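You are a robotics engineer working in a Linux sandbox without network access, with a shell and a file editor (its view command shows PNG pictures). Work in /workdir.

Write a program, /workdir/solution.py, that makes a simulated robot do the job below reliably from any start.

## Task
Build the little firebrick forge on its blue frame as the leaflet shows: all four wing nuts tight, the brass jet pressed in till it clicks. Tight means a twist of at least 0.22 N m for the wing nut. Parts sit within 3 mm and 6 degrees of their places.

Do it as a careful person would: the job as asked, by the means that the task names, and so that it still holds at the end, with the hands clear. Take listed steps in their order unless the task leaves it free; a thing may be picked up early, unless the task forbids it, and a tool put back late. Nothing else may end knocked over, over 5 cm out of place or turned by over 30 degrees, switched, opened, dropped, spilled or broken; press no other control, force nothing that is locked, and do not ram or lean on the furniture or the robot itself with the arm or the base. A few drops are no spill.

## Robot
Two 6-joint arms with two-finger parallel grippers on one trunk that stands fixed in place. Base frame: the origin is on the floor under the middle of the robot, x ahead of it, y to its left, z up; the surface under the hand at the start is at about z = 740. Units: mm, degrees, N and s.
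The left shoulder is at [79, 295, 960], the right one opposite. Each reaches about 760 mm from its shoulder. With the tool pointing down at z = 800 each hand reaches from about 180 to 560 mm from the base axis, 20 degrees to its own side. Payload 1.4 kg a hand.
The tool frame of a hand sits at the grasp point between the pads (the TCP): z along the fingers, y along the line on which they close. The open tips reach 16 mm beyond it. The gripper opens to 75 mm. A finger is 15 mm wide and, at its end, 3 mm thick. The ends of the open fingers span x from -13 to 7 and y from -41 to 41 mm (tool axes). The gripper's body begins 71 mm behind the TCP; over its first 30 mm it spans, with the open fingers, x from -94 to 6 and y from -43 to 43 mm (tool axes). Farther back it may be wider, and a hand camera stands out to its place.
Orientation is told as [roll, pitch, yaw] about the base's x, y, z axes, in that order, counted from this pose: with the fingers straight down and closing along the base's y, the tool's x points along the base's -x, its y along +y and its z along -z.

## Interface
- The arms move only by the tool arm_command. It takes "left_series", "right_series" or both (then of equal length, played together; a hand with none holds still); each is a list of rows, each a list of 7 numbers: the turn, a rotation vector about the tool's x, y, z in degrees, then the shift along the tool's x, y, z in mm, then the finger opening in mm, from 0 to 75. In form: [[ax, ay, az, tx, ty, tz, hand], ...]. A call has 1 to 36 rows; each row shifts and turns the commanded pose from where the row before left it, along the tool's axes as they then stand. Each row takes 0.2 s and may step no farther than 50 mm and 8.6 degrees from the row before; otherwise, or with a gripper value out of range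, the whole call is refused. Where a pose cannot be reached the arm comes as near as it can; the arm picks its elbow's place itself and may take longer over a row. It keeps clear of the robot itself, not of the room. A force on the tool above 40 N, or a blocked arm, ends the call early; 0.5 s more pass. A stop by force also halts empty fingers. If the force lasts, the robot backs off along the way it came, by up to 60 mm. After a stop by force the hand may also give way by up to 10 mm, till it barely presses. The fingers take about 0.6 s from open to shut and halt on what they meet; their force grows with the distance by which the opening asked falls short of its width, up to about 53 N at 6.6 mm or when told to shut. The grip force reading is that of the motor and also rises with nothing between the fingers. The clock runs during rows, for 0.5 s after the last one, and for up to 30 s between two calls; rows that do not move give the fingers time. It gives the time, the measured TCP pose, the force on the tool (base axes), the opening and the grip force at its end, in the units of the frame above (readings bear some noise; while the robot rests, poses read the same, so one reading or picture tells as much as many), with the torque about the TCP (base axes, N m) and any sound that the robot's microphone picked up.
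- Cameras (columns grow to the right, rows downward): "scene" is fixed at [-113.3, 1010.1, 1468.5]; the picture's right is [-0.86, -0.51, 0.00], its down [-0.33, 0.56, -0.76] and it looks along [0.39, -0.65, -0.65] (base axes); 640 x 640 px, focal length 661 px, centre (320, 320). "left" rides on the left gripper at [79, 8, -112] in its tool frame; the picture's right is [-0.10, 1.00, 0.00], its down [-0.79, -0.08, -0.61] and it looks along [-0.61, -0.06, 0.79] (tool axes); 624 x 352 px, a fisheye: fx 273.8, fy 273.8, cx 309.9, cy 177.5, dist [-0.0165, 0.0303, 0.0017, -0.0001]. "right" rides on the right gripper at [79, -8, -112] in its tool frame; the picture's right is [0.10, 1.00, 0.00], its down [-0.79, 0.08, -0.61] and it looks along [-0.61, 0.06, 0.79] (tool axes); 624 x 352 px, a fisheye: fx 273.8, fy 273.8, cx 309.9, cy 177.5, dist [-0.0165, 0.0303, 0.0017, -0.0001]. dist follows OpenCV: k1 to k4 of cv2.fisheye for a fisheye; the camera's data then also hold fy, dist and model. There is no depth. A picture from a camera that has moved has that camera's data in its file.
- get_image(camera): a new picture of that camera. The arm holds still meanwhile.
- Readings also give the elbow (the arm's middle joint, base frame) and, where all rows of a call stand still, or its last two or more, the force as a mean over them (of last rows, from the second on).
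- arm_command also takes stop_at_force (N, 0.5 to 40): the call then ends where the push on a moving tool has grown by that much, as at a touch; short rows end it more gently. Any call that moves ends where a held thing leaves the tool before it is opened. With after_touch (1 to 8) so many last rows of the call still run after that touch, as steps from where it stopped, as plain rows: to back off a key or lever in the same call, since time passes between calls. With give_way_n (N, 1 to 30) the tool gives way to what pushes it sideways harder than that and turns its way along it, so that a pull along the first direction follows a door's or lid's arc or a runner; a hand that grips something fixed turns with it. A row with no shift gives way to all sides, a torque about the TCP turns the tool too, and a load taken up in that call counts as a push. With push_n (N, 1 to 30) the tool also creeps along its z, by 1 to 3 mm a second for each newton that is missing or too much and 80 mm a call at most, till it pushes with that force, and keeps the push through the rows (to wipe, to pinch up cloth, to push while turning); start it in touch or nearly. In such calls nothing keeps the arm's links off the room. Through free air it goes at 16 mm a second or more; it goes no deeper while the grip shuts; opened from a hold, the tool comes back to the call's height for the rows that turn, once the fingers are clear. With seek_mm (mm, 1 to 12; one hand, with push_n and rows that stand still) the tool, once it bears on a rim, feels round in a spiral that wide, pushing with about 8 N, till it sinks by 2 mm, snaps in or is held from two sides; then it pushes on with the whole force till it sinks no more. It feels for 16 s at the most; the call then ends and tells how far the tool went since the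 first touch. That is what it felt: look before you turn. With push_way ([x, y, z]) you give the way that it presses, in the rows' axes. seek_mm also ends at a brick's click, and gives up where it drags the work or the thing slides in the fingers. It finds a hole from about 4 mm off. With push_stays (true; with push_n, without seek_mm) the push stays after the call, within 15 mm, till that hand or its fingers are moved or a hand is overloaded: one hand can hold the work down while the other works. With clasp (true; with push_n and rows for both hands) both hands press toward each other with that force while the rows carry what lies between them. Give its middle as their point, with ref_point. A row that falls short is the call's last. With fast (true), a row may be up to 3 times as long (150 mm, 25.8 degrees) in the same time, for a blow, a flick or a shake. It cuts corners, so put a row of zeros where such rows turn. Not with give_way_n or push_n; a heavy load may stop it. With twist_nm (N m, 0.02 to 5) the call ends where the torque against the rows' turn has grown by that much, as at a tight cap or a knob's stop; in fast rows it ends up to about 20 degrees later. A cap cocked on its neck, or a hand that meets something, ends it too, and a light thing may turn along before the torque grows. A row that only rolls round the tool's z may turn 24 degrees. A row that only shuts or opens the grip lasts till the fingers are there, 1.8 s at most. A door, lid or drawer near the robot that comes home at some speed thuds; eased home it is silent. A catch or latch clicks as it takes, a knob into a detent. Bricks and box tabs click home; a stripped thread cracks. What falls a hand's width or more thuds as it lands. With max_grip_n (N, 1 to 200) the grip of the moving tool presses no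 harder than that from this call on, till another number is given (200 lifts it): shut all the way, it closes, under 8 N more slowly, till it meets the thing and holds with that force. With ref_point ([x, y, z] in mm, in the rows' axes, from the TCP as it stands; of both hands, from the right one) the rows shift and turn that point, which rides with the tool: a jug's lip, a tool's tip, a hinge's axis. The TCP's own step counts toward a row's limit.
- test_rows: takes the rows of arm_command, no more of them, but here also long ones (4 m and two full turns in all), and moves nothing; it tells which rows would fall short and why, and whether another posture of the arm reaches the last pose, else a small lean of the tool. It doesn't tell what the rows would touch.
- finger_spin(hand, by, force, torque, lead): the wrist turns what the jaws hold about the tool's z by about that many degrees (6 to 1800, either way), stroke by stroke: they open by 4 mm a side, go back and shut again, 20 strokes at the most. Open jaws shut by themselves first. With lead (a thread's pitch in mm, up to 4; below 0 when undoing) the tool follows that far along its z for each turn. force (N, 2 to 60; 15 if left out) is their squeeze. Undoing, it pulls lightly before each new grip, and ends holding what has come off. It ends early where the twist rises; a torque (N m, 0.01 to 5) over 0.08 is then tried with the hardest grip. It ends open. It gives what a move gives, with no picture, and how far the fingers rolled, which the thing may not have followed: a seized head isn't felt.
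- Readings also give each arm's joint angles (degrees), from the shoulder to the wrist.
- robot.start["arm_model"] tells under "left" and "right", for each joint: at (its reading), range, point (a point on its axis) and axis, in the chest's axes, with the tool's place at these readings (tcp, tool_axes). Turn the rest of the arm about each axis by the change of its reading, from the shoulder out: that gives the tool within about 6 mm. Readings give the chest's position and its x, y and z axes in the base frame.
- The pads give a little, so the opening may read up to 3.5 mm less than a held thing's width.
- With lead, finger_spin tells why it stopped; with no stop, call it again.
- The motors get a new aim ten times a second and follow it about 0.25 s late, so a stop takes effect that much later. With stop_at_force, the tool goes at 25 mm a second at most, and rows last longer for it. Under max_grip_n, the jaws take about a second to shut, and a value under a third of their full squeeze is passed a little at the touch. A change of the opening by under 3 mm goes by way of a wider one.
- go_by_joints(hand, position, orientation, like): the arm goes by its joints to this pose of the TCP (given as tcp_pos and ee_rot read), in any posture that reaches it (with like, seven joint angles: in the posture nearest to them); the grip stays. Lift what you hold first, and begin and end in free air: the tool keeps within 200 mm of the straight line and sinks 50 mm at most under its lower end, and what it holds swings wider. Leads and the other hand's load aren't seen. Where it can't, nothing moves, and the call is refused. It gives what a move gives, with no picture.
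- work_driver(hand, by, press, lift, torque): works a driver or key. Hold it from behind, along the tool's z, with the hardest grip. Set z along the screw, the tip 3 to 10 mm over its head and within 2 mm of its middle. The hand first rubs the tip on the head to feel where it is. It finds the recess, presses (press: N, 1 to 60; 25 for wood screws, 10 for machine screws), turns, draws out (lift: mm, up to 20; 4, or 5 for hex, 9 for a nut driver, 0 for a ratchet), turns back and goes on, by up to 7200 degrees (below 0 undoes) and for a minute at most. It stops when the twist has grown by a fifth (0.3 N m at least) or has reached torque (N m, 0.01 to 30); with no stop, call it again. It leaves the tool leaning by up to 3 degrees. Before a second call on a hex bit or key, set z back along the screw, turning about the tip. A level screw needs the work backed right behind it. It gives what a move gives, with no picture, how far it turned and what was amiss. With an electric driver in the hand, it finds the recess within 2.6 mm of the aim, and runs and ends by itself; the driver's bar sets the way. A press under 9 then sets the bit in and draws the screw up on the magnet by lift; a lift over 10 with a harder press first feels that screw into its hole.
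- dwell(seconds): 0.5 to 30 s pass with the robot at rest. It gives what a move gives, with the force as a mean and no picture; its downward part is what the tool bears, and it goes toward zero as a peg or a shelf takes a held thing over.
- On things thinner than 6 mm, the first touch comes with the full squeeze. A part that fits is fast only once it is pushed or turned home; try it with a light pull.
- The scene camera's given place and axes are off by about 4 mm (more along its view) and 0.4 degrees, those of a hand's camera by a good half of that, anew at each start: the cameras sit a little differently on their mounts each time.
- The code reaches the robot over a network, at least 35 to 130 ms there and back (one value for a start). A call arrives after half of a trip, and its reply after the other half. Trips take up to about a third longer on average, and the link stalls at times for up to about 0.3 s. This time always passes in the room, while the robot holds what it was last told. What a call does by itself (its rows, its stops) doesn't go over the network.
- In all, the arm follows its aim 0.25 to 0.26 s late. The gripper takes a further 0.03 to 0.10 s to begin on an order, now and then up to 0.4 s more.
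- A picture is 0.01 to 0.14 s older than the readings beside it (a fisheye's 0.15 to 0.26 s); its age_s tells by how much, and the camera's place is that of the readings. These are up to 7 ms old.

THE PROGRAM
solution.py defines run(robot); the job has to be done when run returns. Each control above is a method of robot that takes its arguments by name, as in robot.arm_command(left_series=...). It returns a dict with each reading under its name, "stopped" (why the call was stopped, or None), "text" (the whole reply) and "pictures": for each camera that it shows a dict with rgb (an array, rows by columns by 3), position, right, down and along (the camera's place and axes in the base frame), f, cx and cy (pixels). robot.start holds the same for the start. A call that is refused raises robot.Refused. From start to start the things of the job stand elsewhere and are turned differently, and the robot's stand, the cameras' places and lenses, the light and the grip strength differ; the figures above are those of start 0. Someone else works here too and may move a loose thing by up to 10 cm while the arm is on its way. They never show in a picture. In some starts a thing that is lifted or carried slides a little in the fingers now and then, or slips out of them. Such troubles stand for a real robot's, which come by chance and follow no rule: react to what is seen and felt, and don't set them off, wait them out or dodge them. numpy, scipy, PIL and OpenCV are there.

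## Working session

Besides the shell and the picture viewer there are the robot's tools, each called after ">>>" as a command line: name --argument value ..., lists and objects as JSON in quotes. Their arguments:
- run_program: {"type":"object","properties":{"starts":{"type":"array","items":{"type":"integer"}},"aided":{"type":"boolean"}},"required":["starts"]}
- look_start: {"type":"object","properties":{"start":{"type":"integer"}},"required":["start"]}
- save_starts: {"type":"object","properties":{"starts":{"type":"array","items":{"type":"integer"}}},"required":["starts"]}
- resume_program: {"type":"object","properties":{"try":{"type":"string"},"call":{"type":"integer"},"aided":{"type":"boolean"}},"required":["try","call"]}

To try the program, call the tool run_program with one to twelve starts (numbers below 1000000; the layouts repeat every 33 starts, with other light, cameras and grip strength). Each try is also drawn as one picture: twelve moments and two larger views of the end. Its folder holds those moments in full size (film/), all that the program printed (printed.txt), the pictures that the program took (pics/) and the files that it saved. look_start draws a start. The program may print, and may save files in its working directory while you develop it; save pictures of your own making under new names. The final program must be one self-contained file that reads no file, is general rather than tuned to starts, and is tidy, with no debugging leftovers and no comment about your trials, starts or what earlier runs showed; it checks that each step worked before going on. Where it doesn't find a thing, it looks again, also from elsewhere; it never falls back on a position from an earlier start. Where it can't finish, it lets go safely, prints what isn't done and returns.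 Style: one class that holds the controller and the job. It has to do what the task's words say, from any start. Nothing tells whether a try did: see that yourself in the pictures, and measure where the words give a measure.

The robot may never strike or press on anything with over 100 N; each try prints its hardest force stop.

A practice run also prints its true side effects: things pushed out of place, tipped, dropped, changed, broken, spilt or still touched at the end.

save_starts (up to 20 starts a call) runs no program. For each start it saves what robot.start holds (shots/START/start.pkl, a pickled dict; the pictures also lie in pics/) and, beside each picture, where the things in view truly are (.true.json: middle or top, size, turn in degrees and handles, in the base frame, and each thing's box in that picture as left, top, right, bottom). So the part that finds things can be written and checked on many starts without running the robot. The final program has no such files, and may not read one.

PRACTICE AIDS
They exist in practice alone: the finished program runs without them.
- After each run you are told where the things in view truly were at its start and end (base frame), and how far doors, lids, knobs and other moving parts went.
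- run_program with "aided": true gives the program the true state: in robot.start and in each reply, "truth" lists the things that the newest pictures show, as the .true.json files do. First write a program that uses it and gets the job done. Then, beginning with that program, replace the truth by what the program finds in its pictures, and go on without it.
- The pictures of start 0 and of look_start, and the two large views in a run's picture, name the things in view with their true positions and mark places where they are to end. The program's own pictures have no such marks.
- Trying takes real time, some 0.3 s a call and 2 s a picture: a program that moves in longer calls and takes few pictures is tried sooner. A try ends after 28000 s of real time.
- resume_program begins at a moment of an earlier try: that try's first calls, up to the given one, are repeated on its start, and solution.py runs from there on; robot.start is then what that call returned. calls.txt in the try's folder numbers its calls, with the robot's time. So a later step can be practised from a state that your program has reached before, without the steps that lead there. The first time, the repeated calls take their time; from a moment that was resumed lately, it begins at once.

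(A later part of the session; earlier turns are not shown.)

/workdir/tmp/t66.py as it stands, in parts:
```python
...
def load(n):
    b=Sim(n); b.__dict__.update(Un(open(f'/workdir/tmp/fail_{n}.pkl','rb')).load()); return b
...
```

```bash
cd /workdir && cat src/h_plan.py && sed -n 1,400p src/c_parts.py && ls -d runs/054* 2>/dev/null; ls
```

```text
    # ------------------------------------------------------------ choosing holds

    def merits(self, arm, tools, way, opening, obstacles, least=1.5, leeway=1.):
        """How good each tool pose is to come down to by this way; -inf if it won't do."""
        stack = way[:, None] @ tools
        q, spare = self.posture(arm, stack)
        spare, room = spare.min(0), np.full(len(tools), 9.)
        for poses in [*stack, shift(z=30) @ stack[-1], shift(z=60) @ stack[-1]]:
            live = (spare > leeway) & (room > least)
            if live.any():
                room[live] = np.minimum(room[live], self.clearance(arm, poses[live], opening,
                                                                   obstacles, far=9.))
        merit = (room + .3 * np.minimum(spare, 12)
                 - (q[0, :, 4] / 35) ** 2 - (q[0, :, 5] / 110) ** 2)
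        return np.where((spare > leeway) & (room > least), merit, -np.inf)

    def options(self, arm, hold, poses, way, slack, but=(), wanted=True, more=()):
        """For each way to hold a part, the merit and the tool pose at the best of these poses."""
        tools = poses[:, None] @ hold.poses
        wanted = np.broadcast_to(wanted, tools.shape[:2])
        merit = np.full(tools.shape[:2], -np.inf)
        merit[wanted] = self.merits(arm, tools[wanted], way, hold.width + slack,
                                    [*self.obstacles(arm, but, partner=False), *more])
        return merit.max(0), tools[merit.argmax(0), np.arange(len(hold.poses))]

    def hold_for(self, thing):
        """The ways to hold a part as it lies."""
        return max(all_holds(thing.kind),
                   key=lambda hold: hold.stance[2, :3] @ self.where(thing)[2, :3])

    def upward(self, thing):
        """The way up from a part's underside, which is aslant if the part leans on something."""
        return self.where(thing)[:3, :3] @ self.hold_for(thing).stance[2, :3]

    def pickups(self, arm, thing, wanted=True, but=(), more=(), hold=None):
        hold, pose = hold or self.hold_for(thing), self.where(thing)
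        return self.options(arm, hold, pose @ hold.headings, course(hold.rise * self.upward(thing)),
                            14, [thing, *but], wanted,
                            [*more, *[(SHAPES[thing.kind], pose)] * int(lean(pose) > 15)])

    def graspable(self, thing, **surroundings):
        return any(self.pickups(arm, thing, **surroundings)[0].max() > -np.inf for arm in self.arms)

    def touching(self, bodies, but=None, margin=5.):
        """The loose parts that come near any of these shapes at their poses."""
        return [thing for thing in self.loose() if thing is not but and any(
            gaps(form, pose[None], SHAPES[thing.kind], self.where(thing), margin + 1.)[0] < margin
            for form, pose in bodies)]

    def askew(self, arm, thing, but=()):
        """Like pickups, for a thing that the closing fingers have to turn their way."""
        hold, form, pose = self.hold_for(thing), SHAPES[thing.kind], self.where(thing)
        square = pose @ hold.headings[:2, None, None] @ hold.poses
        tips = apply(square, FINGERTIP[None]) if form.radius > 45 else apply(pose, form.centre[None])
        pivots = shift(*np.moveaxis(tips[..., 0, :], -1, 0))
        angles = np.array([10, 20, 28, 35, 42]) if form.radius > 45 else np.arange(10, 91, 10)
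        angles = np.r_[angles, -angles][:, None]
        turns = pivots @ turn('z', angles + np.zeros(square.shape[:3])) @ inverse(pivots)
        tools = (turns @ square).reshape(-1, len(hold.poses), 4, 4)
        obstacles = self.obstacles(arm, [thing, *but], partner=False)
        merit = self.merits(arm, tools.reshape(-1, 4, 4), hold.way, hold.wide,
                            obstacles + [(form, pose)])
        live = np.flatnonzero(merit > -np.inf)
        for other in obstacles[2:]:
            merit[live[gaps(form, turns.reshape(-1, 4, 4)[live] @ pose, *other, 3.) < 2]] -= 50
        inset = (form.high[0] - np.abs(apply(inverse(pose), tips[..., 0, :])[..., 0])
                 - form.high[1] * np.tan(np.abs(angles) * DEG))
        squirt = np.maximum(12 - inset, 0) * (form.radius > 45)
        merit = (merit.reshape(turns.shape[:3]) - np.abs(angles) / 5 - squirt).reshape(tools.shape[:2])
        return merit.max(0), tools[merit.argmax(0), np.arange(len(hold.poses))]

    def free_spots(self, thing, stance, arms, reserved):
        """Free poses on the table for a thing in a stance, those that suit these arms best first."""
        form = SHAPES[thing.kind]
        x, y, yaw = np.mgrid[self.table.front + 30:640:25, -520:600:25,
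                             0:360 if lean(stance) else form.period or 1:30].reshape(3, -1)
        poses = shift(x, y, TABLE_Z) @ turn('z', yaw) @ stance
        cost = (norm(poses[:, :2, 3] - self.where(thing)[:2, 3]) / 250
                + self.dice.uniform(0, 60, len(poses)) * bool(lean(stance)))
        for arm in arms:
            out = poses[:, :2, 3] - arm.base[:2]
            radial = np.abs((unit(out) * poses[:, :2, 0]).sum(1))
            cost += ((norm(out) - 350) / 90) ** 2 - radial * bool(form.period)
        corners = apply(poses, form.hull[:8])
        cost[(self.table_margin(corners).min(1) < 15) | (corners[..., 0].min(1) < 195)] = np.inf
        cost[y < self.table.right + 100] = np.inf
        others = [(SHAPES[t.kind], self.where(t)) for t in self.things if t is not thing]
        for other, pose in [*others, *reserved, (SITE, self.where(self.frame))]:
            live = np.flatnonzero(cost < 12)
            room = gaps(form, poses[live], other, pose, 70.)
            cost[live] += np.where(room < 20, np.inf, (70 - room) / 70 * other.high[2] / 80)
        while cost.min() < 12:
            best = cost.argmin()
            yield poses[best]
            cost[np.hypot(x - x[best], y - y[best]) + np.abs(yaw - yaw[best]) < 45] = np.inf

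    def rightable(self, arm, thing, spot):
        """Whether an arm could turn a fallen part toward upright if it lay at this spot."""
        hold = self.hold_for(thing)
        here = self.options(arm, hold, spot @ hold.headings, hold.way, 20, [thing])[0]
        ends = shift(*spot[:2, 3], TABLE_Z) @ turn('z', np.arange(0, 360, 30)) @ hold.goals[-2]
        return self.options(arm, hold, ends, hold.way, 6, [thing], here > 3)[0].max() > 3

    def by_the_trunk(self, thing):
        """Whether the thing is a bar that lies so close along the trunk that it must be raked."""
        pose = self.where(thing)
        return (thing.kind == 'bar' and pose[0, 3] < 240 and abs(pose[0, 0]) < .7
                and not self.graspable(thing, but=self.things))

    def choose_site(self):
        """The frame's poses on its way to a site that both hands reach."""
        start = self.where(self.frame)
        yaw = heading(start) - np.clip(wrap(heading(start), 90), -26, 26)
        farthest = 395 + 25 * np.sin(yaw * DEG) ** 2
        nearest = max(self.table.front + 100, farthest - 42,
                      395 * any(map(self.by_the_trunk, self.things)))
        x, y = np.mgrid[nearest:farthest + 21:10, -40:81:10].reshape(2, -1)
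        sites = shift(x, y, TABLE_Z) @ turn('z', yaw)
        cost = (norm(sites[:, :2, 3] - start[:2, 3]) / 300 + (y / 60) ** 4
                + (np.maximum(x - farthest + 20, 0) / 35) ** 2)
        sweeps = np.array([[start @ motion(step_between(start, site) * part)
                            for part in np.linspace(.15, 1, 7)] for site in sites])
        cost += self.whim * self.dice.uniform(0, .3, len(cost))
        for thing in self.things:
            if thing is not self.frame:
                room = gaps(SITE, sweeps.reshape(-1, 4, 4), SHAPES[thing.kind],
                            self.where(thing), 40.).reshape(len(sites), -1)
                fixed = thing.kind in ('rest', 'pipe', 'leaflet')
                cost += (room.min(1) < 9) * (100 if fixed else 1) + fixed * (40 - room[:, -1]) / 20
        return sweeps[cost.argmin()]

    def stud_holds(self, site):
        """For each hand a tool pose, in the frame's axes, on one of two opposite studs."""
        hold, start, found = HOLDS['stud'], self.where(self.frame), {}
        for arm, stud in itertools.product(self.arms, STUDS):
            tools = ((shift(*stud) @ hold.headings)[:, None] @ hold.poses).reshape(-1, 4, 4)
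            merit = np.tile(hold.merits, len(hold.headings))
            for pose in (start, site):
                obstacles = self.obstacles(arm, [self.frame], False) + [(SHAPES['frame'], pose)]
                merit = merit + self.merits(arm, pose @ tools, hold.way, 36, obstacles)
            found[arm, stud] = merit.max(), tools[merit.argmax()]
        pairs = [{arm: found[arm, (arm.side * x, arm.side * y)] for arm in self.arms}
                 for x, y in STUDS if apply(site, np.array([x, y, 0]))[1] > site[1, 3]]
        best = max(pairs, key=lambda pair: sum(merit for merit, _ in pair.values()))
        if min(merit for merit, _ in best.values()) == -np.inf:
            raise Setback('the frame is out of reach')
        return {arm: tool for arm, (_, tool) in best.items()}


# ---------------------------------------------------------------- the parts

# A tone is brightness, redness and blueness: logarithms, taken against the table's wood.
# A colour is how common it is, how much it scatters, and its tones from shade to full light.
COLOURS = {
    'wood': (4, 1, [(-1, .02, 0), (0, 0, 0), (.3, -.01, 0)]),
    'pale': (1, 1, [(-.4, -.07, .06), (.1, -.09, .09), (.9, -.16, .18), (.6, -.19, .25)]),
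    'orange': (1, 1.1, [(-.7, .19, -.07), (-.3, .15, 0), (.3, .07, .07), (.75, .03, .11)]),
    'blue': (1, 2, [(-1.2, -.4, .45), (-.2, -.42, .48), (.3, -.42, .48)]),
    'grey': (1, 1.1, [(-.8, -.06, .13), (-.1, -.13, .24), (.3, -.17, .29), (.9, -.19, .3)]),
    'red': (1, 3, [(-1.8, .68, 0), (0, .56, .15)]),
    'brass': (1, 2.2, [(-1, .22, -.75), (-.45, .12, -.6), (0, .05, -.42), (.7, -.06, -.35)]),
    'teak': (2, 1, [(-.6, .11, -.1), (-.1, .07, -.04), (.2, .06, -.04)]),
    'black': (1, 1.5, [(-2, 0, .1), (-1.2, .02, .08), (-.75, -.08, .2)]),
}
TABLE_Z, TABLE_DEPTH, TABLE_LENGTH = 740., 710., 1310.
PLATE_TOP, BAR_TOP, STUD_TOP = 20., 151., 164.
STUDS = [(x, y) for y in (55., -55.) for x in (82., -82.)]
WING = [(7, 0), (17.9, 12), (18.7, 14.6), (17.4, 17.1), (14.7, 17.8), (12.4, 16.5), (5.8, 9)]
WING_CUTS = np.array([(0, 5, 7), (9, 5.8, 15.2), (13, 9.3, 18.3), (17.1, 13.3, 17.4)])

# period: the turn after which a shape looks the same; heights: where its colour is looked for.
SHAPES = {
    'frame': shape(('blue', block((-95.2, 95.2), (-90.1, 90.1), (15.6, PLATE_TOP))
                    + block((76, 78.7), (-85.6, 85.6), (PLATE_TOP, 26.5))
                    + block((-78.7, -76), (-85.6, 85.6), (PLATE_TOP, 26.5))
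                    + block((-77.5, 77.5), (84.2, 86.6), (PLATE_TOP, 38.8))),
                   ('grey', [lathe((3.9, PLATE_TOP), (3.9, STUD_TOP), x=x, y=y)[0]
                             for x, y in STUDS]),
                   spacing=2., period=360, heights=(18, 35), weight=19),
    'leaflet': shape(('pale', block((-2.6, 154), (-211, 211), (0, 266.8), ((151.1, 154), (-211, 211)))),
                     outline=[[(0, -211.3, 4.7), (151, -211.3, 266.8), (151, 211.3, 266.8),
                               (0, 211.3, 4.7), (0, -211.3, 4.7)]], spacing=4., period=360),
    'flat': shape(('pale', cuboid(150.2, 55.3, 32)),
                  spacing=1.5, period=180, heights=(10, 30), weight=1.6),
    'bored': shape(('pale', cuboid(150.2, 55.4, 32)), marks=[circle(15.3, 32)],
                   spacing=1.5, period=180, heights=(10, 30), weight=1.5),
    'long': shape(('orange', cuboid(165, 38, 57)),
                  spacing=1.5, period=180, heights=(8, 54), weight=2.1),
    'short': shape(('orange', cuboid(70, 38, 56)),
                   spacing=1.5, period=180, heights=(8, 53), weight=.9),
    'bar': shape(('grey', cuboid(194.6, 24.7, 10)), marks=[circle(5, 10, 82), circle(5, 10, -82)],
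                 spacing=1.5, period=180, heights=(7,), weight=3.6),
    'bell': shape(('red', lathe((14.8, 0), (14.8, 21), (24.9, 36), (24.9, 50.2))),
                  marks=[circle(21.9, 50.2)], period=0, heights=(10, 46), weight=.5),
    'nozzle': shape(('grey', lathe((12.2, 0), (14.5, 2.5), (14.5, 23.6), (21, 23.6), (21, 27.7),
                                   (15.1, 27.7), (15.1, 46))),
                    outline=[circle(12.2, 0), circle(21, 23.6), circle(21, 27.7),
                             circle(15.1, 27.7), circle(15.1, 46), circle(11.6, 46)],
                    period=0, heights=(10, 26, 43), weight=1.),
    'pipe': shape(('black', lathe((10.5, 0), (10.5, 85))), marks=[circle(7.7, 85)],
                  period=0, heights=(8, 42, 77), weight=1.),
    'rest': shape(('teak', cuboid(110, 49.6, 12) + lathe((9, 12), (9, 28), x=-30)
                   + lathe((9, 12), (9, 28), x=30)), period=180, heights=(10,)),
    'jet': shape(('brass', lathe((1.2, 0), (3, 3.8), (3, 12.8), (6.9, 12.8), (7.4, 13.6),
                                 (7.4, 29.6), (6.9, 30.4), (3.6, 30.4), (4.3, 34.4), (4.3, 38.8),
                                 (3.4, 43.8))),
                 outline=[circle(1.2, 0), circle(6.9, 12.8), circle(6.9, 30.4), circle(3.6, 30.4),
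                          circle(3.4, 43.8)],
                 spacing=.7, period=0, heights=(6, 21, 38), weight=.3),
    'nut': shape(('grey', lathe((7.1, 0), (7.1, 9.1)) + [
        block(s * a[1:], (-1.6, 1.6), (a[0], b[0]), top=(s * b[1:], (-1.6, 1.6)))[0]
        for s in (1, -1) for a, b in zip(WING_CUTS, WING_CUTS[1:])]),
        outline=[circle(7.1, 0), circle(7.1, 9.1), circle(4.1, 9.1)]
        + [[(s * x, y, z) for x, z in WING] for s in (1, -1) for y in (1.6, -1.6)],
        spacing=.7, period=180, heights=(7.5, 14.5), weight=.15),
}
COUNTS = {kind: {'flat': 5, 'long': 2, 'bar': 2, 'nut': 4}.get(kind, 1) for kind in SHAPES}


def place(kind, x, y, z, depth, *entry, gap=0., turns=()):
    """A place in the frame's axes. A part comes in by the corners of entry, the last one first,
    and goes depth deep between guides, onto a stud or into a socket. A brick is set down gap
    beside its place, to leave room for a finger, and is then pushed home. Slack is how far off
    the part may seem, along and across, when it is let go."""
    slack = (1.2 + bool(depth), 2.8 if gap else 1.3) if kind in BRICKS else (4.5, 4.5)
    return Record(kind=kind, pose=shift(x, y, z) @ turn('z', 90 * (kind == 'long')), depth=depth,
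                  entry=np.array(entry or [(0, 0, depth + 18)]), gap=gap, slack=np.array(slack),
                  turns=turns, done=False)


def places(far):
    """The places in the leaflet's order; far is the side of the frame that is away from the robot."""
    return [place('flat', 0, 55, 20, 7, (0, -4, 13), (0, -42, 15)),
            place('flat', 0, 0, 20, 7, (0, -3, 14), (0, -3, 42), gap=-11),
            place('flat', 0, -55.5, 20, 7, (0, -3, 14), (0, -13, 42), gap=-11),
            place('long', 56.4, 0, 52, 0, (0, 0, 7), (-16, 0, 16)),
            place('long', -56.4, 0, 52, 0, (0, 0, 7), (16, 0, 16), (20, 0, 66)),
            place('short', 0, 63.5, 52, 57),
            place('flat', 0, 54.8 * far, 109, 0, (0, 0, 9), (0, -41 * far, 14)),
            place('bored', 0, 0, 109, 0, (0, 0, 9), (0, 0, 42), gap=-14 * far),
            place('flat', 0, -55.5 * far, 109, 0, (0, 0, 9), (0, -27 * far, 14), gap=-14 * far),
            place('bar', 0, 55 * far, 141, 23), place('bar', 0, -55 * far, 141, 23),
            *[place('nut', x, y, 157.5, 5.9, turns=NUT_TURNS[x < 0]) for x, y in STUDS],
            place('nozzle', 0, 0, 117.3, 23.7), place('pipe', 0, 0, 143, 20),
            place('bell', 0, 0, 210, 18), place('jet', 0, 0, 247.3, 12.8)]


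BRICKS = ('flat', 'bored', 'long', 'short')
SNUG, TIGHT = .32, .5     # N m, with a margin for the joints' friction
# A bar that is clamped at one end only tips up, so its first nut is just started, and the two are
# tightened by turns till they give no more. Each turn: which nut, counted from the last, the most
# steps, and the torque.
NUT_TURNS = [[(-1, 72, SNUG)], [(-1, 999, SNUG), *3 * [(-2, 999, TIGHT), (-1, 999, TIGHT)]]]
RESTS_ON = {'nozzle': 'bored', 'pipe': 'nozzle', 'bell': 'pipe', 'jet': 'bell'}
FORGE = shape(('blue', cuboid(200, 180, 170) + lathe((25, 170), (25, 290))), spacing=3.)
SITE = shape(('blue', cuboid(200, 180, 170) + block((-78, 78), (-122, -90), (27, 100))), spacing=3.)

# Sections of a finger in the tool's axes: z, far x, near x, inner y, outer y.
FINGER = np.array([(-64, -94, 8, 2.8, 26), (-53, -94, 8, 2.8, 26), (-35.3, -54, 7.3, 2.8, 16.8),
                   (-12.3, -30.3, 6.8, .7, 7.7), (.7, -18, 6.5, -.1, 5.5), (16.5, -4.9, 6.2, 0, 2.9)])


def finger(side):
    cuts = FINGER * (1, 1, 1, side, side)
    solids = [block(a[1:3], a[3:], (a[0], b[0]), top=(b[1:3], b[3:]))[0]
              for a, b in zip(cuts, cuts[1:])]
    z, far, near, inner, outer = cuts[2:].T
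    return shape(('black', solids), outline=[[*zip(far, inner, z), (near[-1], 0, z[-1]),
                                              *np.c_[near, outer, z][::-1]]])


FINGERS = {side: finger(side) for side in (1, -1)}
PALM = shape(('black', block((-96, 12), (-45, 45), (-90, -62)) + lathe((30, -200), (30, -90), x=-44)),
             spacing=3.)
CAMERA_ARM = shape(('black', block((-16, 72), (-12, 12), (-127, -117))
                    + block((72, 97), (-19, 19), (-133, -109))), spacing=3.)
ARM_LINKS = [shape(('black', solids), spacing=10.) for solids in (
    lathe((45, -90), (45, 300)),
    block((-45, 280), (-40, 40), (-35, 100)),
    block((-35, 95), (-40, 40), (-110, 35)))]
CAMERA = {'left': motion([79.3, 7.6, -111.3, *np.radians([-28.44, -31.38, 91.78])]),
          'right': motion([79.3, -7.6, -111.3, *np.radians([-30.56, -27.72, 81.11])])}
# The trunk, with the margin that the robot keeps off it.
TRUNK = shape(('black', block((-110, 176), (-464, 464), (770, 859)) + lathe((70, 848), (90, 1500), x=-20)
               + [lathe((42, 848), (60, 1020), x=60, y=y)[0] for y in (300, -300)]), spacing=30.)
SLAB = shape(('wood', block((-2e3, 2e3), (-2e3, 2e3), (-2e3, 0))), spacing=1e3)

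FINGERTIP = np.array([.6, 0, 16.5])


def holds(width, rise, heights, tilts, alongs=(0,), every=180, deepest=99.):
    """Ways to hold a part: where the fingertips are on it, and how the hand leans."""
    height, tilt, along = np.array(list(itertools.product(heights, tilts, alongs)), float).T
    poses = (shift(along + np.minimum(.135 * (tilt - 15), deepest), 0,
                   height + 5.6 * np.abs(np.sin(tilt * DEG)))
             @ turn('y', -tilt) @ DOWN @ shift(*-FINGERTIP))
    return Record(width=width, least=width - 5, most=width + 4, wide=min(3.3 * width, 75),
                  rise=rise, way=course(rise * EZ), stance=np.eye(4), goals=[np.eye(4)],
                  poses=poses, tilts=tilt, headings=turn('z', np.arange(0, 360, every)),
                  merits=-((tilt - 15) / 22) ** 2 - (along / 25) ** 2 - (height - heights[0]) / 4)


def resting(kind, pose):
    """The pose of a part that is turned like this and rests on the origin."""
    form = SHAPES[kind]
    pose = shift(*-apply(pose, form.centre)) @ pose
    return shift(z=-apply(pose, np.vstack([form.hull, form.edges[:, :3]]))[:, 2].min()) @ pose


def tipped(kind, axis, angle):
    return resting(kind, turn(axis, angle) @ turn('z', 90 * (kind == 'nut')))


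def fallen(kind, axis, angle, goals, width, height, alongs=(0,)):
    """Ways to hold a part that lies tipped by an angle. Let go at one of the goal angles, it falls
    upright or nearer to it."""
    hold = holds(width, 34, (height,), range(-33, 55, 7), alongs)
    hold.stance, hold.least, hold.most, hold.wide = tipped(kind, axis, angle), 5, 72, min(4 * width, 75)
    hold.goals = [tipped(kind, axis, goal) for goal in (*goals, angle)]
    spot = shift(np.mean(alongs))
    hold.poses = np.vstack([inverse(hold.stance) @ spot @ T @ inverse(spot) @ hold.poses
                            for T in hold.headings])
    hold.merits, hold.headings = np.tile(hold.merits / 3, 2), hold.headings[:1]
    return hold


def alike(kind, target):
    """All poses of a part that do as well as the target pose; on a stud, a nut may stand any way."""
    on_stud = kind == 'nut' and target[2, 3] > TABLE_Z + BAR_TOP
    return target @ HOLDS['stud' if on_stud else kind].headings


BRICK_TILTS, BRICK_SPOTS = range(-26, 65, 9), (-64, -48, -36, -24, -12, 0, 16, 32)
ROUND_TILTS = (-27, -18, -9, 0, 10, 20, 28, 36, 44, 52, 60, 68)
HOLDS = {
    'flat': holds(55, 30, (16, 22.5), BRICK_TILTS, BRICK_SPOTS),
    'bored': holds(55, 30, (16,), BRICK_TILTS, BRICK_SPOTS),
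    'long': holds(38, 34, (35, 43), BRICK_TILTS, BRICK_SPOTS),
    'short': holds(38, 32, (36, 42), BRICK_TILTS, (-22, -11, 0, 12)),
    'bar': holds(24.7, 26, (3.2,), range(-24, 41, 8), (0, -14, -28)),
    'nut': holds(14, 32, (2.8,), (-26, -18, -11, -4, 4, 14, 22, 30, 38, 45, 50, 53.5)),
    'wings': holds(50, 28, (4.5,), (6, 14, 22, 30, 40), every=7.5),
    'push': holds(0, 34, (-12,), BRICK_TILTS, (5, -22, 28)),
    'stud': holds(8, 46, (132,), ROUND_TILTS, every=20),
    'nozzle': holds(30, 32, (33.5,), ROUND_TILTS, every=20),
    'pipe': holds(21, 46, (55,), ROUND_TILTS, every=20),
    'bell': holds(49.8, 34, (33,), ROUND_TILTS, every=20),
    'jet': holds(15, 44, (20,), (*ROUND_TILTS, 76), every=20, deepest=2.9),
}
FALLEN = {
    'flat': [fallen('flat', 'x', 90, (22, 40), 32, 38, (-40, -20, 0, 20, 40))],
    'bored': [fallen('bored', 'x', 90, (22, 40), 32, 38, (-30, 30))],
    'long': [fallen('long', 'x', 90, (21, 26), 57, 24, (-40, -20, 0, 20, 40))],
    'short': [fallen('short', 'x', 90, (21, 26), 56, 24), fallen('short', 'y', 90, (0, 25), 38, 45)],
    'nut': [fallen('nut', 'y', 90, (15, 30), 37, 1.7, (6,)),
            fallen('nut', 'y', 123, (43, 65), 37, 1.7, (5,))],
    'nozzle': [fallen('nozzle', 'y', 73, (0, 12), 42, 13, (2,)),
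               fallen('nozzle', 'y', 108, (12, 20, 60), 42, 13, (2,)),
               fallen('nozzle', 'y', 180, (95, 108), 42, 13)],
    'pipe': [fallen('pipe', 'y', 90, (0,), 21, 3, (10, 25))],
    'bell': [fallen('bell', 'y', 74, (0, 10), 49.8, 17, (17,)),
             fallen('bell', 'y', 180, (95, 115), 29.6, 34)],
    'jet': [fallen('jet', 'y', -90, (), 15, 1.9)],
}


def all_holds(kind):
    return [HOLDS['stud' if kind == 'frame' else kind], *FALLEN.get(kind, ())]
runs/054_start330
runs/054_start335
runs/054_start336
runs/054_start339
runs/054_start340
runs/054_start344
runs/054_start346
runs/054_start349
runs/054_start350
runs/054_start353
runs/054_start360
runs/054_start361
dev
pics
runs
shots
solution.py
src
src_bak_038
src_bak_039
src_bak_047
src_bak_048
src_bak_049
src_bak_050
src_bak_051
src_bak_052
src_bak_054
start0
tmp
```

```bash
cd /workdir && grep -n "def " src/g_move.py && sed -n '/def observe/,$p' src/g_move.py; sed -n '/def revisit/,/def second_guess/p' src/f_find.py | head -30; for s in 350 360 353 330; do echo == $s; cat runs/054_start$s/printed.txt; done
```

```text
4:    def posture(self, arm, tools):
10:    def tool_at(self, arm, q):
13:    def obstacles(self, arm, but=(), partner=True):
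22:    def clearance(self, arm, tools, opening, obstacles, load=None, far=15.):
42:    def route(self, arm, goal, partner=True):
49:        def room(q):
87:    def order(self, arm, q):
93:    def play(self, orders, **options):
120:    def listen(self, reply):
126:    def rows(self, arm, path, pace, least=2, start=None):
133:    def rows_along(self, arm, way, pace):
139:    def travel(self, goals):
151:    def check_command(self, arm):
158:    def anchor(self, arm):
171:    def go_home(self, arm):
176:    def reach(self, arm, goal):
181:    def straight_rows(self, arm, goal, pace=14., least=2, start=None):
190:    def glide(self, arm, goal, pace=14.):
193:    def lift(self, arm, height, pace=14., way=EZ):
200:    def thrust(arm, point, force):
204:    def relax(self, arm):
207:    def settle(self, arm, goal, within, point=FINGERTIP, height=1.3, twist=1.5):
236:    def grip(self, arm, opening, **options):
240:    def look(self, arm):
246:    def observe(self, arm, moved=None, doubt=SHOVE):
253:    def survey(self):
273:    def look_at(self, spot, size, but=None):
298:    def look_over(self, thing, enough=.58):
305:    def search(self, kind):
    def observe(self, arm, moved=None, doubt=SHOVE):
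        """Looks, and tells whether a thing that may have moved by about the doubt was seen."""
        if moved:
            moved.doubt += doubt
        self.sight_all(self.look(arm))
        return bool(moved and moved.fit and moved.fit.good)

    def survey(self):
        """Looks over the table with both hands and finds everything on it."""
        self.things, self.views = [], []
        for pair in SURVEY:
            self.travel({arm: tool_pose(arm.base, bearing, reach, 990, tilt,
                                        roll + self.dice.uniform(-20, 20) * min(self.whim, 1))
                         for arm, (bearing, reach, tilt, roll) in zip(self.arms, pair)})
            for arm in self.arms:
                self.sight_fingers(self.look(arm))
        if not self.find_frame():
            raise Setback('the frame is not to be seen')
        self.find_table()
        self.find_leaflet()
        for kind in SHAPES:
            self.find(kind, self.views, self.whole_table())
            if kind == 'bar':
                for view in self.revisit(self.views):
                    self.sight_all(view)
        self.surveyed = True

    def look_at(self, spot, size, but=None):
        """Looks with a free hand, from somewhere near, at an area of that size around a spot."""
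        points, plans = spot + circle(size, 0)[:-1:8], []
        bodies = [(TRUNK, np.eye(4), 0.),
                  *((SHAPES[t.kind], self.where(t), -1.) for t in self.things if t is not but)]
        for arm in self.arms:
            bearing = np.degrees(np.arctan2(*(spot - arm.base)[1::-1]))
            choices = self.dice.uniform((bearing - 25, 220, spot[2] + 35, 0, -70),
                                        (bearing + 25, 620, 1020, 45, 70), (400, 5))
            tools = np.array([tool_pose(arm.base, *choice) for choice in choices])
            tools = tools[(self.posture(arm, tools)[1] > 4) & (arm.held is None)]
            tools = tools[self.clearance(arm, tools, 75, self.obstacles(arm, partner=False),
                                         far=30.) > 29]
            for tool in tools:
                back = inverse(tool @ CAMERA[arm.hand])
                local = apply(back, points)
                hand = [(*body, 2.) for body in self.hand_bodies(tool, 75)]
                shown = (in_picture(self.views[0].lens, project(self.views[0].lens, local))
                         & ~hidden(local, [(form, back @ T, grow) for form, T, grow in bodies + hand]))
                plans.append((shown.mean() / max(norm(local).mean(), 150 + 1.3 * size), arm, tool))
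        for _, arm, tool in sorted(plans, key=lambda plan: -plan[0])[:1]:
            arm.grip = 75
            self.reach(arm, tool)
            self.observe(arm)

    def look_over(self, thing, enough=.58):
        """Takes a close look at a thing, and tells whether it is there."""
        form = SHAPES[thing.kind]
        thing.doubt, thing.fit = thing.doubt + SHOVE, None
        self.look_at(apply(self.where(thing), form.centre), form.radius / 2, thing)
        return bool(thing.fit and thing.fit.good and thing.fit.met > enough)

    def search(self, kind):
        """Looks for a missing thing around where it was last, and then all over the table."""
        hints = np.array(self.hints.pop(kind, [(400, -200, 0)])[:3]) * (1, 1, 0) + TABLE_Z * EZ
        spots = self.whole_table()[30:-50:55, 45:-20:55].reshape(-1, 3)
        spots = [*np.repeat(hints, 2, 0), *hints[0] + circle(90, 0)[:-1:14],
                 *spots[np.argsort(norm(spots - hints[0]))]]
        for count, spot in enumerate(spots):
            if not self.missing(kind):
                return
            self.trace('SEARCH', kind, spot)
            self.look_at(spot + 10 * EZ, 60)
            if count:
                enough = max(.68 + .1 * (kind in BRICKS) - count / 30, .54)
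                thing = self.find_fallen(kind, self.views[-min(count + 1, 4):], spot, enough)
                if thing and not self.look_over(thing, max(enough - .03, .58)):
                    self.things.remove(thing)
        if self.missing(kind):
            self.hints[kind] = list(hints)
            raise Setback(f'a {kind} is not to be found')
    def revisit(self, views):
        """Goes through earlier views, with the arms in the filter as they stood for each."""
        now = Record(reply=self.reply, aims=[arm.aim for arm in self.arms])
        for view in [*views, now]:
            for arm, aim in zip(self.arms, view.aims):
                arm.aim = aim
            self.take_readings(view.reply)
            if view is not now:
                yield view
                self.place_view(view)

    def sight_all(self, view):
        """Fits everything in the view: the largest first, and last what may have moved."""
        def rank(thing):
            away = norm(self.where(thing)[:3, 3] - view.camera[:3, 3])
            return thing.doubt.any(), away / SHAPES[thing.kind].radius

        log = []  # dev
        for thing in sorted(self.things, key=rank):
            held = thing.parent in self.arms
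            if held and thing.parent is not view.arm:
                continue
            before = self.remember() if thing.doubt.any() else None
            fit = self.sight(view, thing, thing.doubt + held * SLIP / 50)
            if fit and not fit.good and fit.count > 40:
                fit = self.sight(view, thing, SLIP if held else SHOVE + thing.doubt,
                                 .7 if thing in self.built and not before else .6)
                log.append('~')  # dev
            swung = thing.doubt[0, 0] >= SLIP[0, 0] / 4 if held else before and thing.kind == 'nut'
            if swung and fit and fit.met < .66 and fit.count > 40:
== 350
part 5, long: the long brick has to be set again
part 12, nut: the nut is not where it was
part 18, bell: the hand does not get down to the bell
part 18, bell: the bell does not go into its place
part 18, bell: the bell does not go into its place
part 18, bell: the bell does not go into its place
part 18, bell: the bell does not go into its place
part 18, bell: the bell does not go into its place
part 18, bell: the bell does not go into its place
part 18, bell: the bell does not go into its place
Not done: part 18, bell, and all after it.
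== 360
part 1, flat: the flat is not where it was
part 1, flat: the flat is not in the hand
part 1, flat: the flat does not go into its place
part 1, flat: the flat sits badly in the hand
part 2, flat: the flat is not in the hand
part 4, long: the long brick has to be set again
part 4, long: the long brick has to be set again
part 15, nut: the nut is not where it was
part 15, nut: the nut is not where it was
part 15, nut: the nut is not where it was
part 15, nut: the nut is not where it was
part 15, nut: the nut is not where it was
part 15, nut: the nut is not where it was
part 15, nut: the nut is not where it was
part 15, nut: the nut is not where it was
Not done: a flat seems to sit 5 mm off its place.
Not done: part 15, nut, and all after it.
== 353
setting the frame up: the nut is not where it was
setting the frame up: the nut is not where it was
setting the frame up: the nut is not in the hand
setting the frame up: the nut is not where it was
The forge is built: the bricks are seen 1.8, 1.3, 1.3, 0.4, 0.1, 3.1, 0.2, 0.7, 1.3 mm off their places, the nuts took 0.58, 0.64, 0.55, 0.52 N m, and the jet is home.
== 330
setting the frame up: the frame did not get to its place
part 3, flat: the flat is not in the hand
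part 6, short: the short brick has to be set again
The forge is built: the bricks are seen 1.4, 0.4, 1.0, 0.4, 0.8, 0.3, 0.4, 0.2, 1.1 mm off their places, the nuts took 0.73, 0.78, 0.53, 0.71 N m, and the jet is home.
```

```bash
cd /workdir && sed -n '/def fit_edges/,/^def [a-z_]*(.*$/p' src/d_pictures.py | head -120; sed -n '/^def hidden/,/^def /p' src/*.py | head -40; for s in 335 336 339 340 344 346 349 361; do echo == $s; cat runs/054_start$s/printed.txt; done; for s in 330 335 336 339 340 344 346 349 350 353 360 361; do tail -1 runs/054_start$s/calls.txt | cut -c1-60; done
```

```text
def fit_edges(view, form, M, prior, others):
    """Fits a shape to the picture, starting from the pose M with the covariance prior.

    Gives the small motion found, the information that the picture holds about it, and the share
    of the edges that were met; or None if too little of the shape is in view.
    """
    step, stiffness = np.zeros(6), np.linalg.inv(prior)
    for attempt in range(4):
        edges = visible_edges(view.lens, form, M @ motion(step), others)
        if len(edges.pixels) < 12:
            return None
        gain = edges.gain
        trust = np.where(edges.crowded, .3, 1) / (1 + len(gain) / 30)
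        spread = .5 if attempt else np.percentile(((gain @ prior) * gain).sum(1), 80) ** .5
        offsets, worth = edge_candidates(view, edges, int(min(3 * spread + 2, 30)))
        starts = np.random.default_rng(0).normal(size=(int(min(5 * spread ** 2, 150)), 6))
        tries = step + np.vstack([np.zeros(6), starts @ np.linalg.cholesky(prior).T])
        for width in np.geomspace(np.clip(.6 * spread, .9, 4), .6, 8 if spread > 1 else 4):
            misses = offsets - ((tries - step) @ gain.T)[..., None]
            chance = worth * np.exp(-.5 * (misses / width) ** 2)
            total = chance.sum(2)
            weight = trust * total / (total + .08) / (.6 * width) ** 2
            wanted = (chance * offsets).sum(2) / (total + 1e-9) + gain @ step
            scores = (2 * np.log1p(total / .08) @ trust
                      - .5 * ((tries @ stiffness) * tries).sum(1))
            best = np.argsort(-scores)[:int(.65 * len(scores)) + 2]
            information = (gain.T * weight[best, None]) @ gain
            pull = (weight * wanted)[best] @ gain
            tries = np.linalg.solve(information + stiffness, pull[..., None])[..., 0]
        moved = np.abs(gain @ (tries[0] - step)).max()
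        step = tries[0]
        if moved < 1.:
            break
    met = np.average((total / (total + .08))[best[0]],
                     weights=trust * np.where(edges.inward, 1, .3))
    inside = edges.pixels + 1.5 * edges.inward[:, None] * edges.across
    filled = colour_chance(view, edges.colours[:, None], inside[:, None]).mean()
    return Record(filled=filled, step=step, information=information[0], pull=pull[0], met=met,
                  shown=np.abs(gain @ step).mean(),
                  count=len(gain), good=met > .45 and step @ stiffness @ step < 40)


# ---------------------------------------------------------------- charts of the table

CELL = 3.


def grid(xs, ys):
def hidden(points, bodies):
    """Which points lie behind any of the bodies (shape, pose, growth), seen from the origin."""
    out = np.zeros(len(points), bool)
    counts = [len(form.solids) for form, _, _ in bodies]
    poses = np.repeat([T for _, T, _ in bodies], counts, 0)
    grow = np.repeat([g for _, _, g in bodies], counts)
    solids, middles, radii = (np.concatenate([getattr(form, name) for form, _, _ in bodies])
                              for name in ('solids', 'middles', 'radii'))
    middles = apply(poses, middles[:, None])[:, 0]
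    along = (unit(points) @ middles.T).clip(0, None)
    ray, k = np.nonzero(((middles ** 2).sum(1) - along ** 2 < (radii + 2 * np.abs(grow)) ** 2)
                        & (along - radii < norm(points)[:, None]))
    back = inverse(poses)[k]
    ends = apply(back, points[ray, None])[:, 0]
    out[ray[pierces(solids[k], back[:, :3, 3], ends, grow[k])]] = True
    return out


def contours(form, eye):
== 335
part 7, flat: the flat is not in the hand
part 10, bar: the bar is not in the hand
part 12, nut: the nut is not where it was
The forge is built: the bricks are seen 1.6, 1.3, 1.0, 1.9, 1.0, 1.6, 0.2, 0.4, 1.1 mm off their places, the nuts took 0.51, 0.52, 0.59, 0.57 N m, and the jet is home.
== 336
part 2, flat: the flat is not where it was
The forge is built: the bricks are seen 0.6, 1.1, 0.1, 0.8, 1.9, 1.4, 0.8, 1.5, 1.2 mm off their places, the nuts took 0.56, 0.50, 0.59, 0.51 N m, and the jet is home.
== 339
part 12, nut: the nut jams on its way down
part 15, nut: the nut is not where it was
The forge is built: the bricks are seen 0.5, 0.9, 0.3, 1.2, 1.1, 0.1, 0.6, 1.0, 0.8 mm off their places, the nuts took 1.12, 1.29, 0.56, 0.55 N m, and the jet is home.
== 340
The forge is built: the bricks are seen 1.4, 1.7, 0.8, 0.8, 1.5, 1.8, 0.8, 1.1, 0.5 mm off their places, the nuts took 0.55, 0.54, 0.53, 0.60 N m, and the jet is home.
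== 344
The forge is built: the bricks are seen 0.1, 0.6, 1.5, 1.3, 1.0, 0.4, 0.9, 2.1, 0.3 mm off their places, the nuts took 0.54, 0.61, 0.50, 0.58 N m, and the jet is home.
== 346
part 10, bar: the bar is not in the hand
The forge is built: the bricks are seen 0.6, 2.1, 0.9, 0.4, 0.4, 1.0, 1.3, 1.1, 0.1 mm off their places, the nuts took 0.55, 0.53, 0.55, 0.95 N m, and the jet is home.
== 349
setting the frame up: the bar is not where it was
part 8, bored: the bored is not in the hand
part 9, flat: the flat is not in the hand
The forge is built: the bricks are seen 1.2, 1.3, 1.3, 0.3, 0.9, 2.0, 1.5, 1.0, 0.5 mm off their places, the nuts took 0.57, 0.64, 0.59, 0.59 N m, and the jet is home.
== 361
The forge is built: the bricks are seen 1.2, 1.6, 0.6, 0.3, 0.6, 0.4, 0.8, 0.8, 1.3 mm off their places, the nuts took 0.52, 0.82, 0.53, 0.53 N m, and the jet is home.
1324 2378.2 s arm_command
1264 2147.2 s arm_command
1146 2000.2 s arm_command
1161 2144.6 s arm_command
1347 2293.7 s arm_command
1089 1974.4 s arm_command
1171 2005.4 s arm_command
1313 2196.1 s arm_command
2051 3135.9 s arm_command
1258 2114.2 s arm_command
1138 1938.2 s arm_command
1304 2189.5 s arm_command
```

```bash
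cd /workdir && grep -h "PICK \(bell\|pipe\|nozzle\|jet\)" runs/05[0-2]_*/printed.txt | awk '{for(i=1;i<=NF;i++) if($i=="tilt") print $(i-5>0?1:1), $0}' | grep -o "PICK [a-z]* [a-z]*\|tilt [0-9]*" | paste - - | sort | awk '{k=$2; a[k]=a[k]" "$5} END{for(k in a) print k, a[k]}'; ls runs/054_start350 ; ls runs/054_start350/pics | sed -n '1,4p'; python - <<'E'
import json,glob,numpy as np,re
for f in sorted(glob.glob('runs/054_start350/pics/*.json'), key=lambda f:int(re.findall(r'/(\d+)_[a-z]+\.json',f)[0]) if re.findall(r'/(\d+)_[a-z]+\.json',f) else -1):
    m=re.findall(r'/(\d+)_([a-z]+)\.json',f)
    if not m: continue
    n=int(m[0][0])
    if 1235<n<1420:
        d=json.load(open(f))
        print(n,m[0][1],np.round(d['position']),np.round(d['along'],2))
E
```

```text
calls.txt
film
film.png
pics
printed.txt
solution.py
000_left.json
000_left.png
000_right.json
000_right.png
1236 right [ 298. -116. 1069.] [ 0.5   0.71 -0.49]
1238 right [ 442. -495.  889.] [ 0.89 -0.25 -0.39]
1247 right [ 441. -494.  848.] [ 0.88 -0.26 -0.4 ]
1257 left [ 160.  387. 1098.] [ 0.54  0.36 -0.76]
1261 right [ 442. -494.  881.] [ 0.88 -0.26 -0.39]
1263 right [ 426. -488.  843.] [ 0.95 -0.28 -0.15]
1266 right [ 425. -489.  812.] [ 0.95 -0.28 -0.14]
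1271 right [ 420. -487.  840.] [ 0.95 -0.27 -0.17]
1273 right [ 280. -133. 1056.] [ 0.6   0.79 -0.15]
1275 right [ 280. -129. 1039.] [ 0.61  0.79 -0.11]
1277 right [ 279. -130. 1038.] [ 0.61  0.79 -0.11]
1279 right [ 279. -130. 1037.] [ 0.6   0.79 -0.1 ]
1281 right [ 276. -135. 1040.] [ 0.6   0.79 -0.12]
1283 right [ 279. -133. 1039.] [ 0.6   0.79 -0.11]
1285 right [ 280. -134. 1040.] [ 0.59  0.8  -0.11]
1287 right [ 280. -137. 1039.] [ 0.59  0.8  -0.11]
1289 right [ 283. -135. 1037.] [ 0.58  0.81 -0.1 ]
1291 right [ 282. -138. 1038.] [ 0.58  0.81 -0.11]
1293 right [ 285. -138. 1038.] [ 0.57  0.82 -0.11]
1295 right [ 287. -136. 1039.] [ 0.56  0.82 -0.11]
1297 right [ 284. -140. 1040.] [ 0.56  0.82 -0.12]
1299 right [ 288. -137. 1039.] [ 0.55  0.82 -0.11]
1301 right [ 288. -138. 1039.] [ 0.55  0.83 -0.11]
1303 right [ 287. -141. 1038.] [ 0.54  0.83 -0.1 ]
1305 right [ 290. -139. 1038.] [ 0.54  0.84 -0.1 ]
1307 right [ 288. -141. 1037.] [ 0.54  0.84 -0.1 ]
1309 right [ 291. -140. 1037.] [ 0.53  0.84 -0.1 ]
1312 right [ 290. -140. 1037.] [ 0.53  0.84 -0.1 ]
1314 right [ 287. -145. 1038.] [ 0.53  0.84 -0.1 ]
1316 right [ 292. -140. 1038.] [ 0.52  0.84 -0.11]
1318 right [ 286. -144. 1032.] [ 0.52  0.84 -0.14]
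1320 right [ 290. -140. 1019.] [ 0.53  0.84 -0.1 ]
1322 right [ 288. -145. 1031.] [ 0.52  0.84 -0.13]
1324 right [ 292. -141. 1018.] [ 0.52  0.85 -0.1 ]
1326 right [ 289. -143. 1030.] [ 0.52  0.85 -0.14]
1328 right [ 292. -139. 1020.] [ 0.52  0.85 -0.11]
1330 right [ 287. -146. 1032.] [ 0.52  0.85 -0.12]
1332 right [ 291. -142. 1020.] [ 0.52  0.85 -0.1 ]
1334 right [ 289. -145. 1030.] [ 0.51  0.85 -0.13]
1336 right [ 293. -141. 1021.] [ 0.51  0.85 -0.11]
1338 right [ 289. -144. 1032.] [ 0.5   0.85 -0.14]
1340 right [ 292. -143. 1019.] [ 0.51  0.86 -0.1 ]
1342 right [ 289. -148. 1030.] [ 0.5   0.86 -0.12]
1344 right [ 293. -145. 1018.] [ 0.5   0.86 -0.09]
1346 right [ 291. -144. 1028.] [ 0.49  0.86 -0.14]
1348 right [ 288. -148. 1030.] [ 0.5   0.86 -0.12]
1350 right [ 289. -144. 1020.] [ 0.5   0.86 -0.1 ]
1352 right [ 291. -146. 1031.] [ 0.49  0.86 -0.14]
1354 right [ 290. -145. 1032.] [ 0.49  0.86 -0.14]
1356 right [ 286. -148. 1033.] [ 0.49  0.86 -0.12]
1358 right [ 288. -144. 1032.] [ 0.49  0.86 -0.14]
1360 right [ 285. -146. 1033.] [ 0.49  0.86 -0.13]
1362 right [ 286. -147. 1034.] [ 0.5   0.86 -0.14]
1365 left [ 160.  387. 1098.] [ 0.54  0.36 -0.76]
1368 right [ 283. -148. 1064.] [ 0.49  0.86 -0.16]
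1371 right [ 262. -274.  836.] [ 0.91  0.38 -0.16]
1376 right [ 269. -274.  810.] [ 0.92  0.38 -0.12]
1380 right [ 270. -274.  846.] [ 0.92  0.38 -0.12]
1382 right [ 260. -234.  828.] [0.99 0.11 0.  ]
1385 right [ 254. -238.  793.] [ 0.99  0.12 -0.02]
1391 right [ 251. -240.  826.] [ 0.99  0.12 -0.03]
1393 right [ 265. -151. 1025.] [ 0.61  0.79 -0.01]
1395 right [ 258. -146. 1002.] [ 0.61  0.79 -0.02]
1397 right [ 264. -141. 1002.] [ 0.61  0.79 -0.03]
1400 right [ 264. -141. 1003.] [ 0.62  0.79 -0.03]
1402 right [ 263. -142. 1003.] [ 0.62  0.79 -0.03]
1404 right [ 265. -140. 1002.] [ 0.62  0.79 -0.02]
1407 left [ 160.  387. 1098.] [ 0.54  0.36 -0.76]
1410 right [ 257. -148. 1032.] [ 0.62  0.78 -0.08]
1413 right [ 269. -140. 1030.] [ 0.61  0.79 -0.01]
1415 right [ 279. -130. 1013.] [0.6  0.79 0.07]
1417 right [ 271. -139. 1008.] [0.6  0.8  0.02]
1419 right [ 276. -138. 1006.] [0.6  0.8  0.01]
```

```bash
cd /workdir && cat tmp/mm.py; cat dev/sims.sh; ls runs/054_start360; sed -n '/def play/,/def rows(/p' src/g_move.py; sed -n '/def settle/,/def grip/p' src/g_move.py
```

```text
import sys,glob,cv2; sys.path.insert(0,'tmp')
from mont import mont
run,out,cols,sc=sys.argv[1],sys.argv[2],int(sys.argv[3]),float(sys.argv[4])
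F=sorted(glob.glob(f'runs/{run}/pics/*.png'),key=lambda f:int(f.split('/')[-1].split('_')[0]))
N=[int(f.split('/')[-1].split('_')[0]) for f in F]
L=[]
for w in eval(sys.argv[5]):
    f=next(f for f,n in zip(F,N) if n>=w)
    if f not in L: L.append(f)
mont([cv2.imread(f)[::-1,::-1].copy() for f in L],out,cols,sc,[f.split('/')[-1][:-4] for f in L])
cd /workdir; (timeout 560 python dev/sim.py "list($1)[::2]" $2 > tmp/o1.txt 2>&1 & timeout 560 python dev/sim.py "list($1)[1::2]" $2 > tmp/o2.txt 2>&1; wait); cat tmp/o1.txt tmp/o2.txt | sort -n | tr -d "'" | cut -c1-230
calls.txt
film
film.png
pics
printed.txt
solution.py
    def play(self, orders, **options):
        """Sends rows of joint angles for one arm or both. Tells whether they ran to their end."""
        present = {arm: backward(arm.base, arm.aim)[0] for arm in orders}
        lead = max(len(line(arm.aim, forward(arm.base, orders[arm][0]), 25.)) for arm in orders)
        orders = {arm: [*np.linspace(present[arm], rows[0], lead + 1)[1:-1], *rows]
                  for arm, rows in orders.items()}
        count = max(len(rows) for rows in orders.values())
        for part in np.array_split(np.arange(count), -(-count // 36)):
            series = {}
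            for arm, rows in orders.items():
                poses = [arm.aim, *forward(arm.base, np.take(rows, part, 0, mode='clip'))]
                steps = [step_between(A, B) for A, B in zip(poses, poses[1:])]
                series[arm.hand + '_series'] = [
                    np.r_[step[3:] / DEG, step[:3], arm.grip].round(5).tolist() for step in steps]
                arm.aim = poses[-1]
            reply = self.robot.arm_command(**series, **options)
            self.take_readings(reply)
            self.listen(reply)
            if reply['stopped']:
                self.trace('stop', reply['stopped'])
                for arm in orders:
                    arm.aim = forward(arm.base, arm.q)
                    self.anchor(arm)
                    self.check_grip(arm)
                return False
        return True

    def listen(self, reply):
        """Notes the snap of the jet going home, and the pop of its coming out again."""
        sound = str(reply.get('heard'))
        if sound.rfind('snap') != sound.rfind('pop'):
            self.clicked = sound.rfind('snap') > sound.rfind('pop')

    def rows(self, arm, path, pace, least=2, start=None):
    def settle(self, arm, goal, within, point=FINGERTIP, height=1.3, twist=1.5):
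        """Corrects the command till a point of the tool is where it is at the goal pose.

        The last bit is left to the wrist, whose joints move in the smallest jerks.
        """
        for count in range(7):
            miss = apply(goal, point) - apply(arm.tool, point)
            spin = (arm.tool[:3, :3] @ step_between(arm.tool, goal)[3:])[2] / DEG
            loose = 1 + count / 6
            if max(norm(miss[:2]) / within, abs(miss[2]) / height, abs(spin) / twist) < loose:
                break
            if abs(miss[2]) > height * loose or norm(miss[:2]) > 3:
                change = .8 * np.diff(self.posture(arm, np.array([arm.tool, goal]))[0], axis=0)[0]
            else:
                level = shift(*apply(arm.tool, point))
                J = adjoint(inverse(level) @ arm.tool) @ jacobian(arm.base, arm.q)
                J = J[[0, 1, 5], 3:] * [[1 / within], [1 / within], [1 / DEG / twist]]
                change = np.r_[0, 0, 0, 1.1 * np.linalg.solve(
                    J.T @ J + .2 * np.eye(3), J.T @ np.r_[miss[:2] / within, spin / twist])]
            strain = self.strain(arm)
            lead = .7 * np.clip(2 * change, -FRICTION, FRICTION)
            wanted = change + np.where((lead - strain) * change > .05, lead, strain)
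            change = np.clip(wanted, -.6 - 1.5 * FRICTION, .6 + 1.5 * FRICTION) - strain
            if np.abs(change).max() < .02:
                break
            self.play({arm: [arm.q + arm.lag + change]})
        self.trace('  settle', count, miss, spin)
        return norm(apply(goal, point) - apply(arm.tool, point))

    def grip(self, arm, opening, **options):
```

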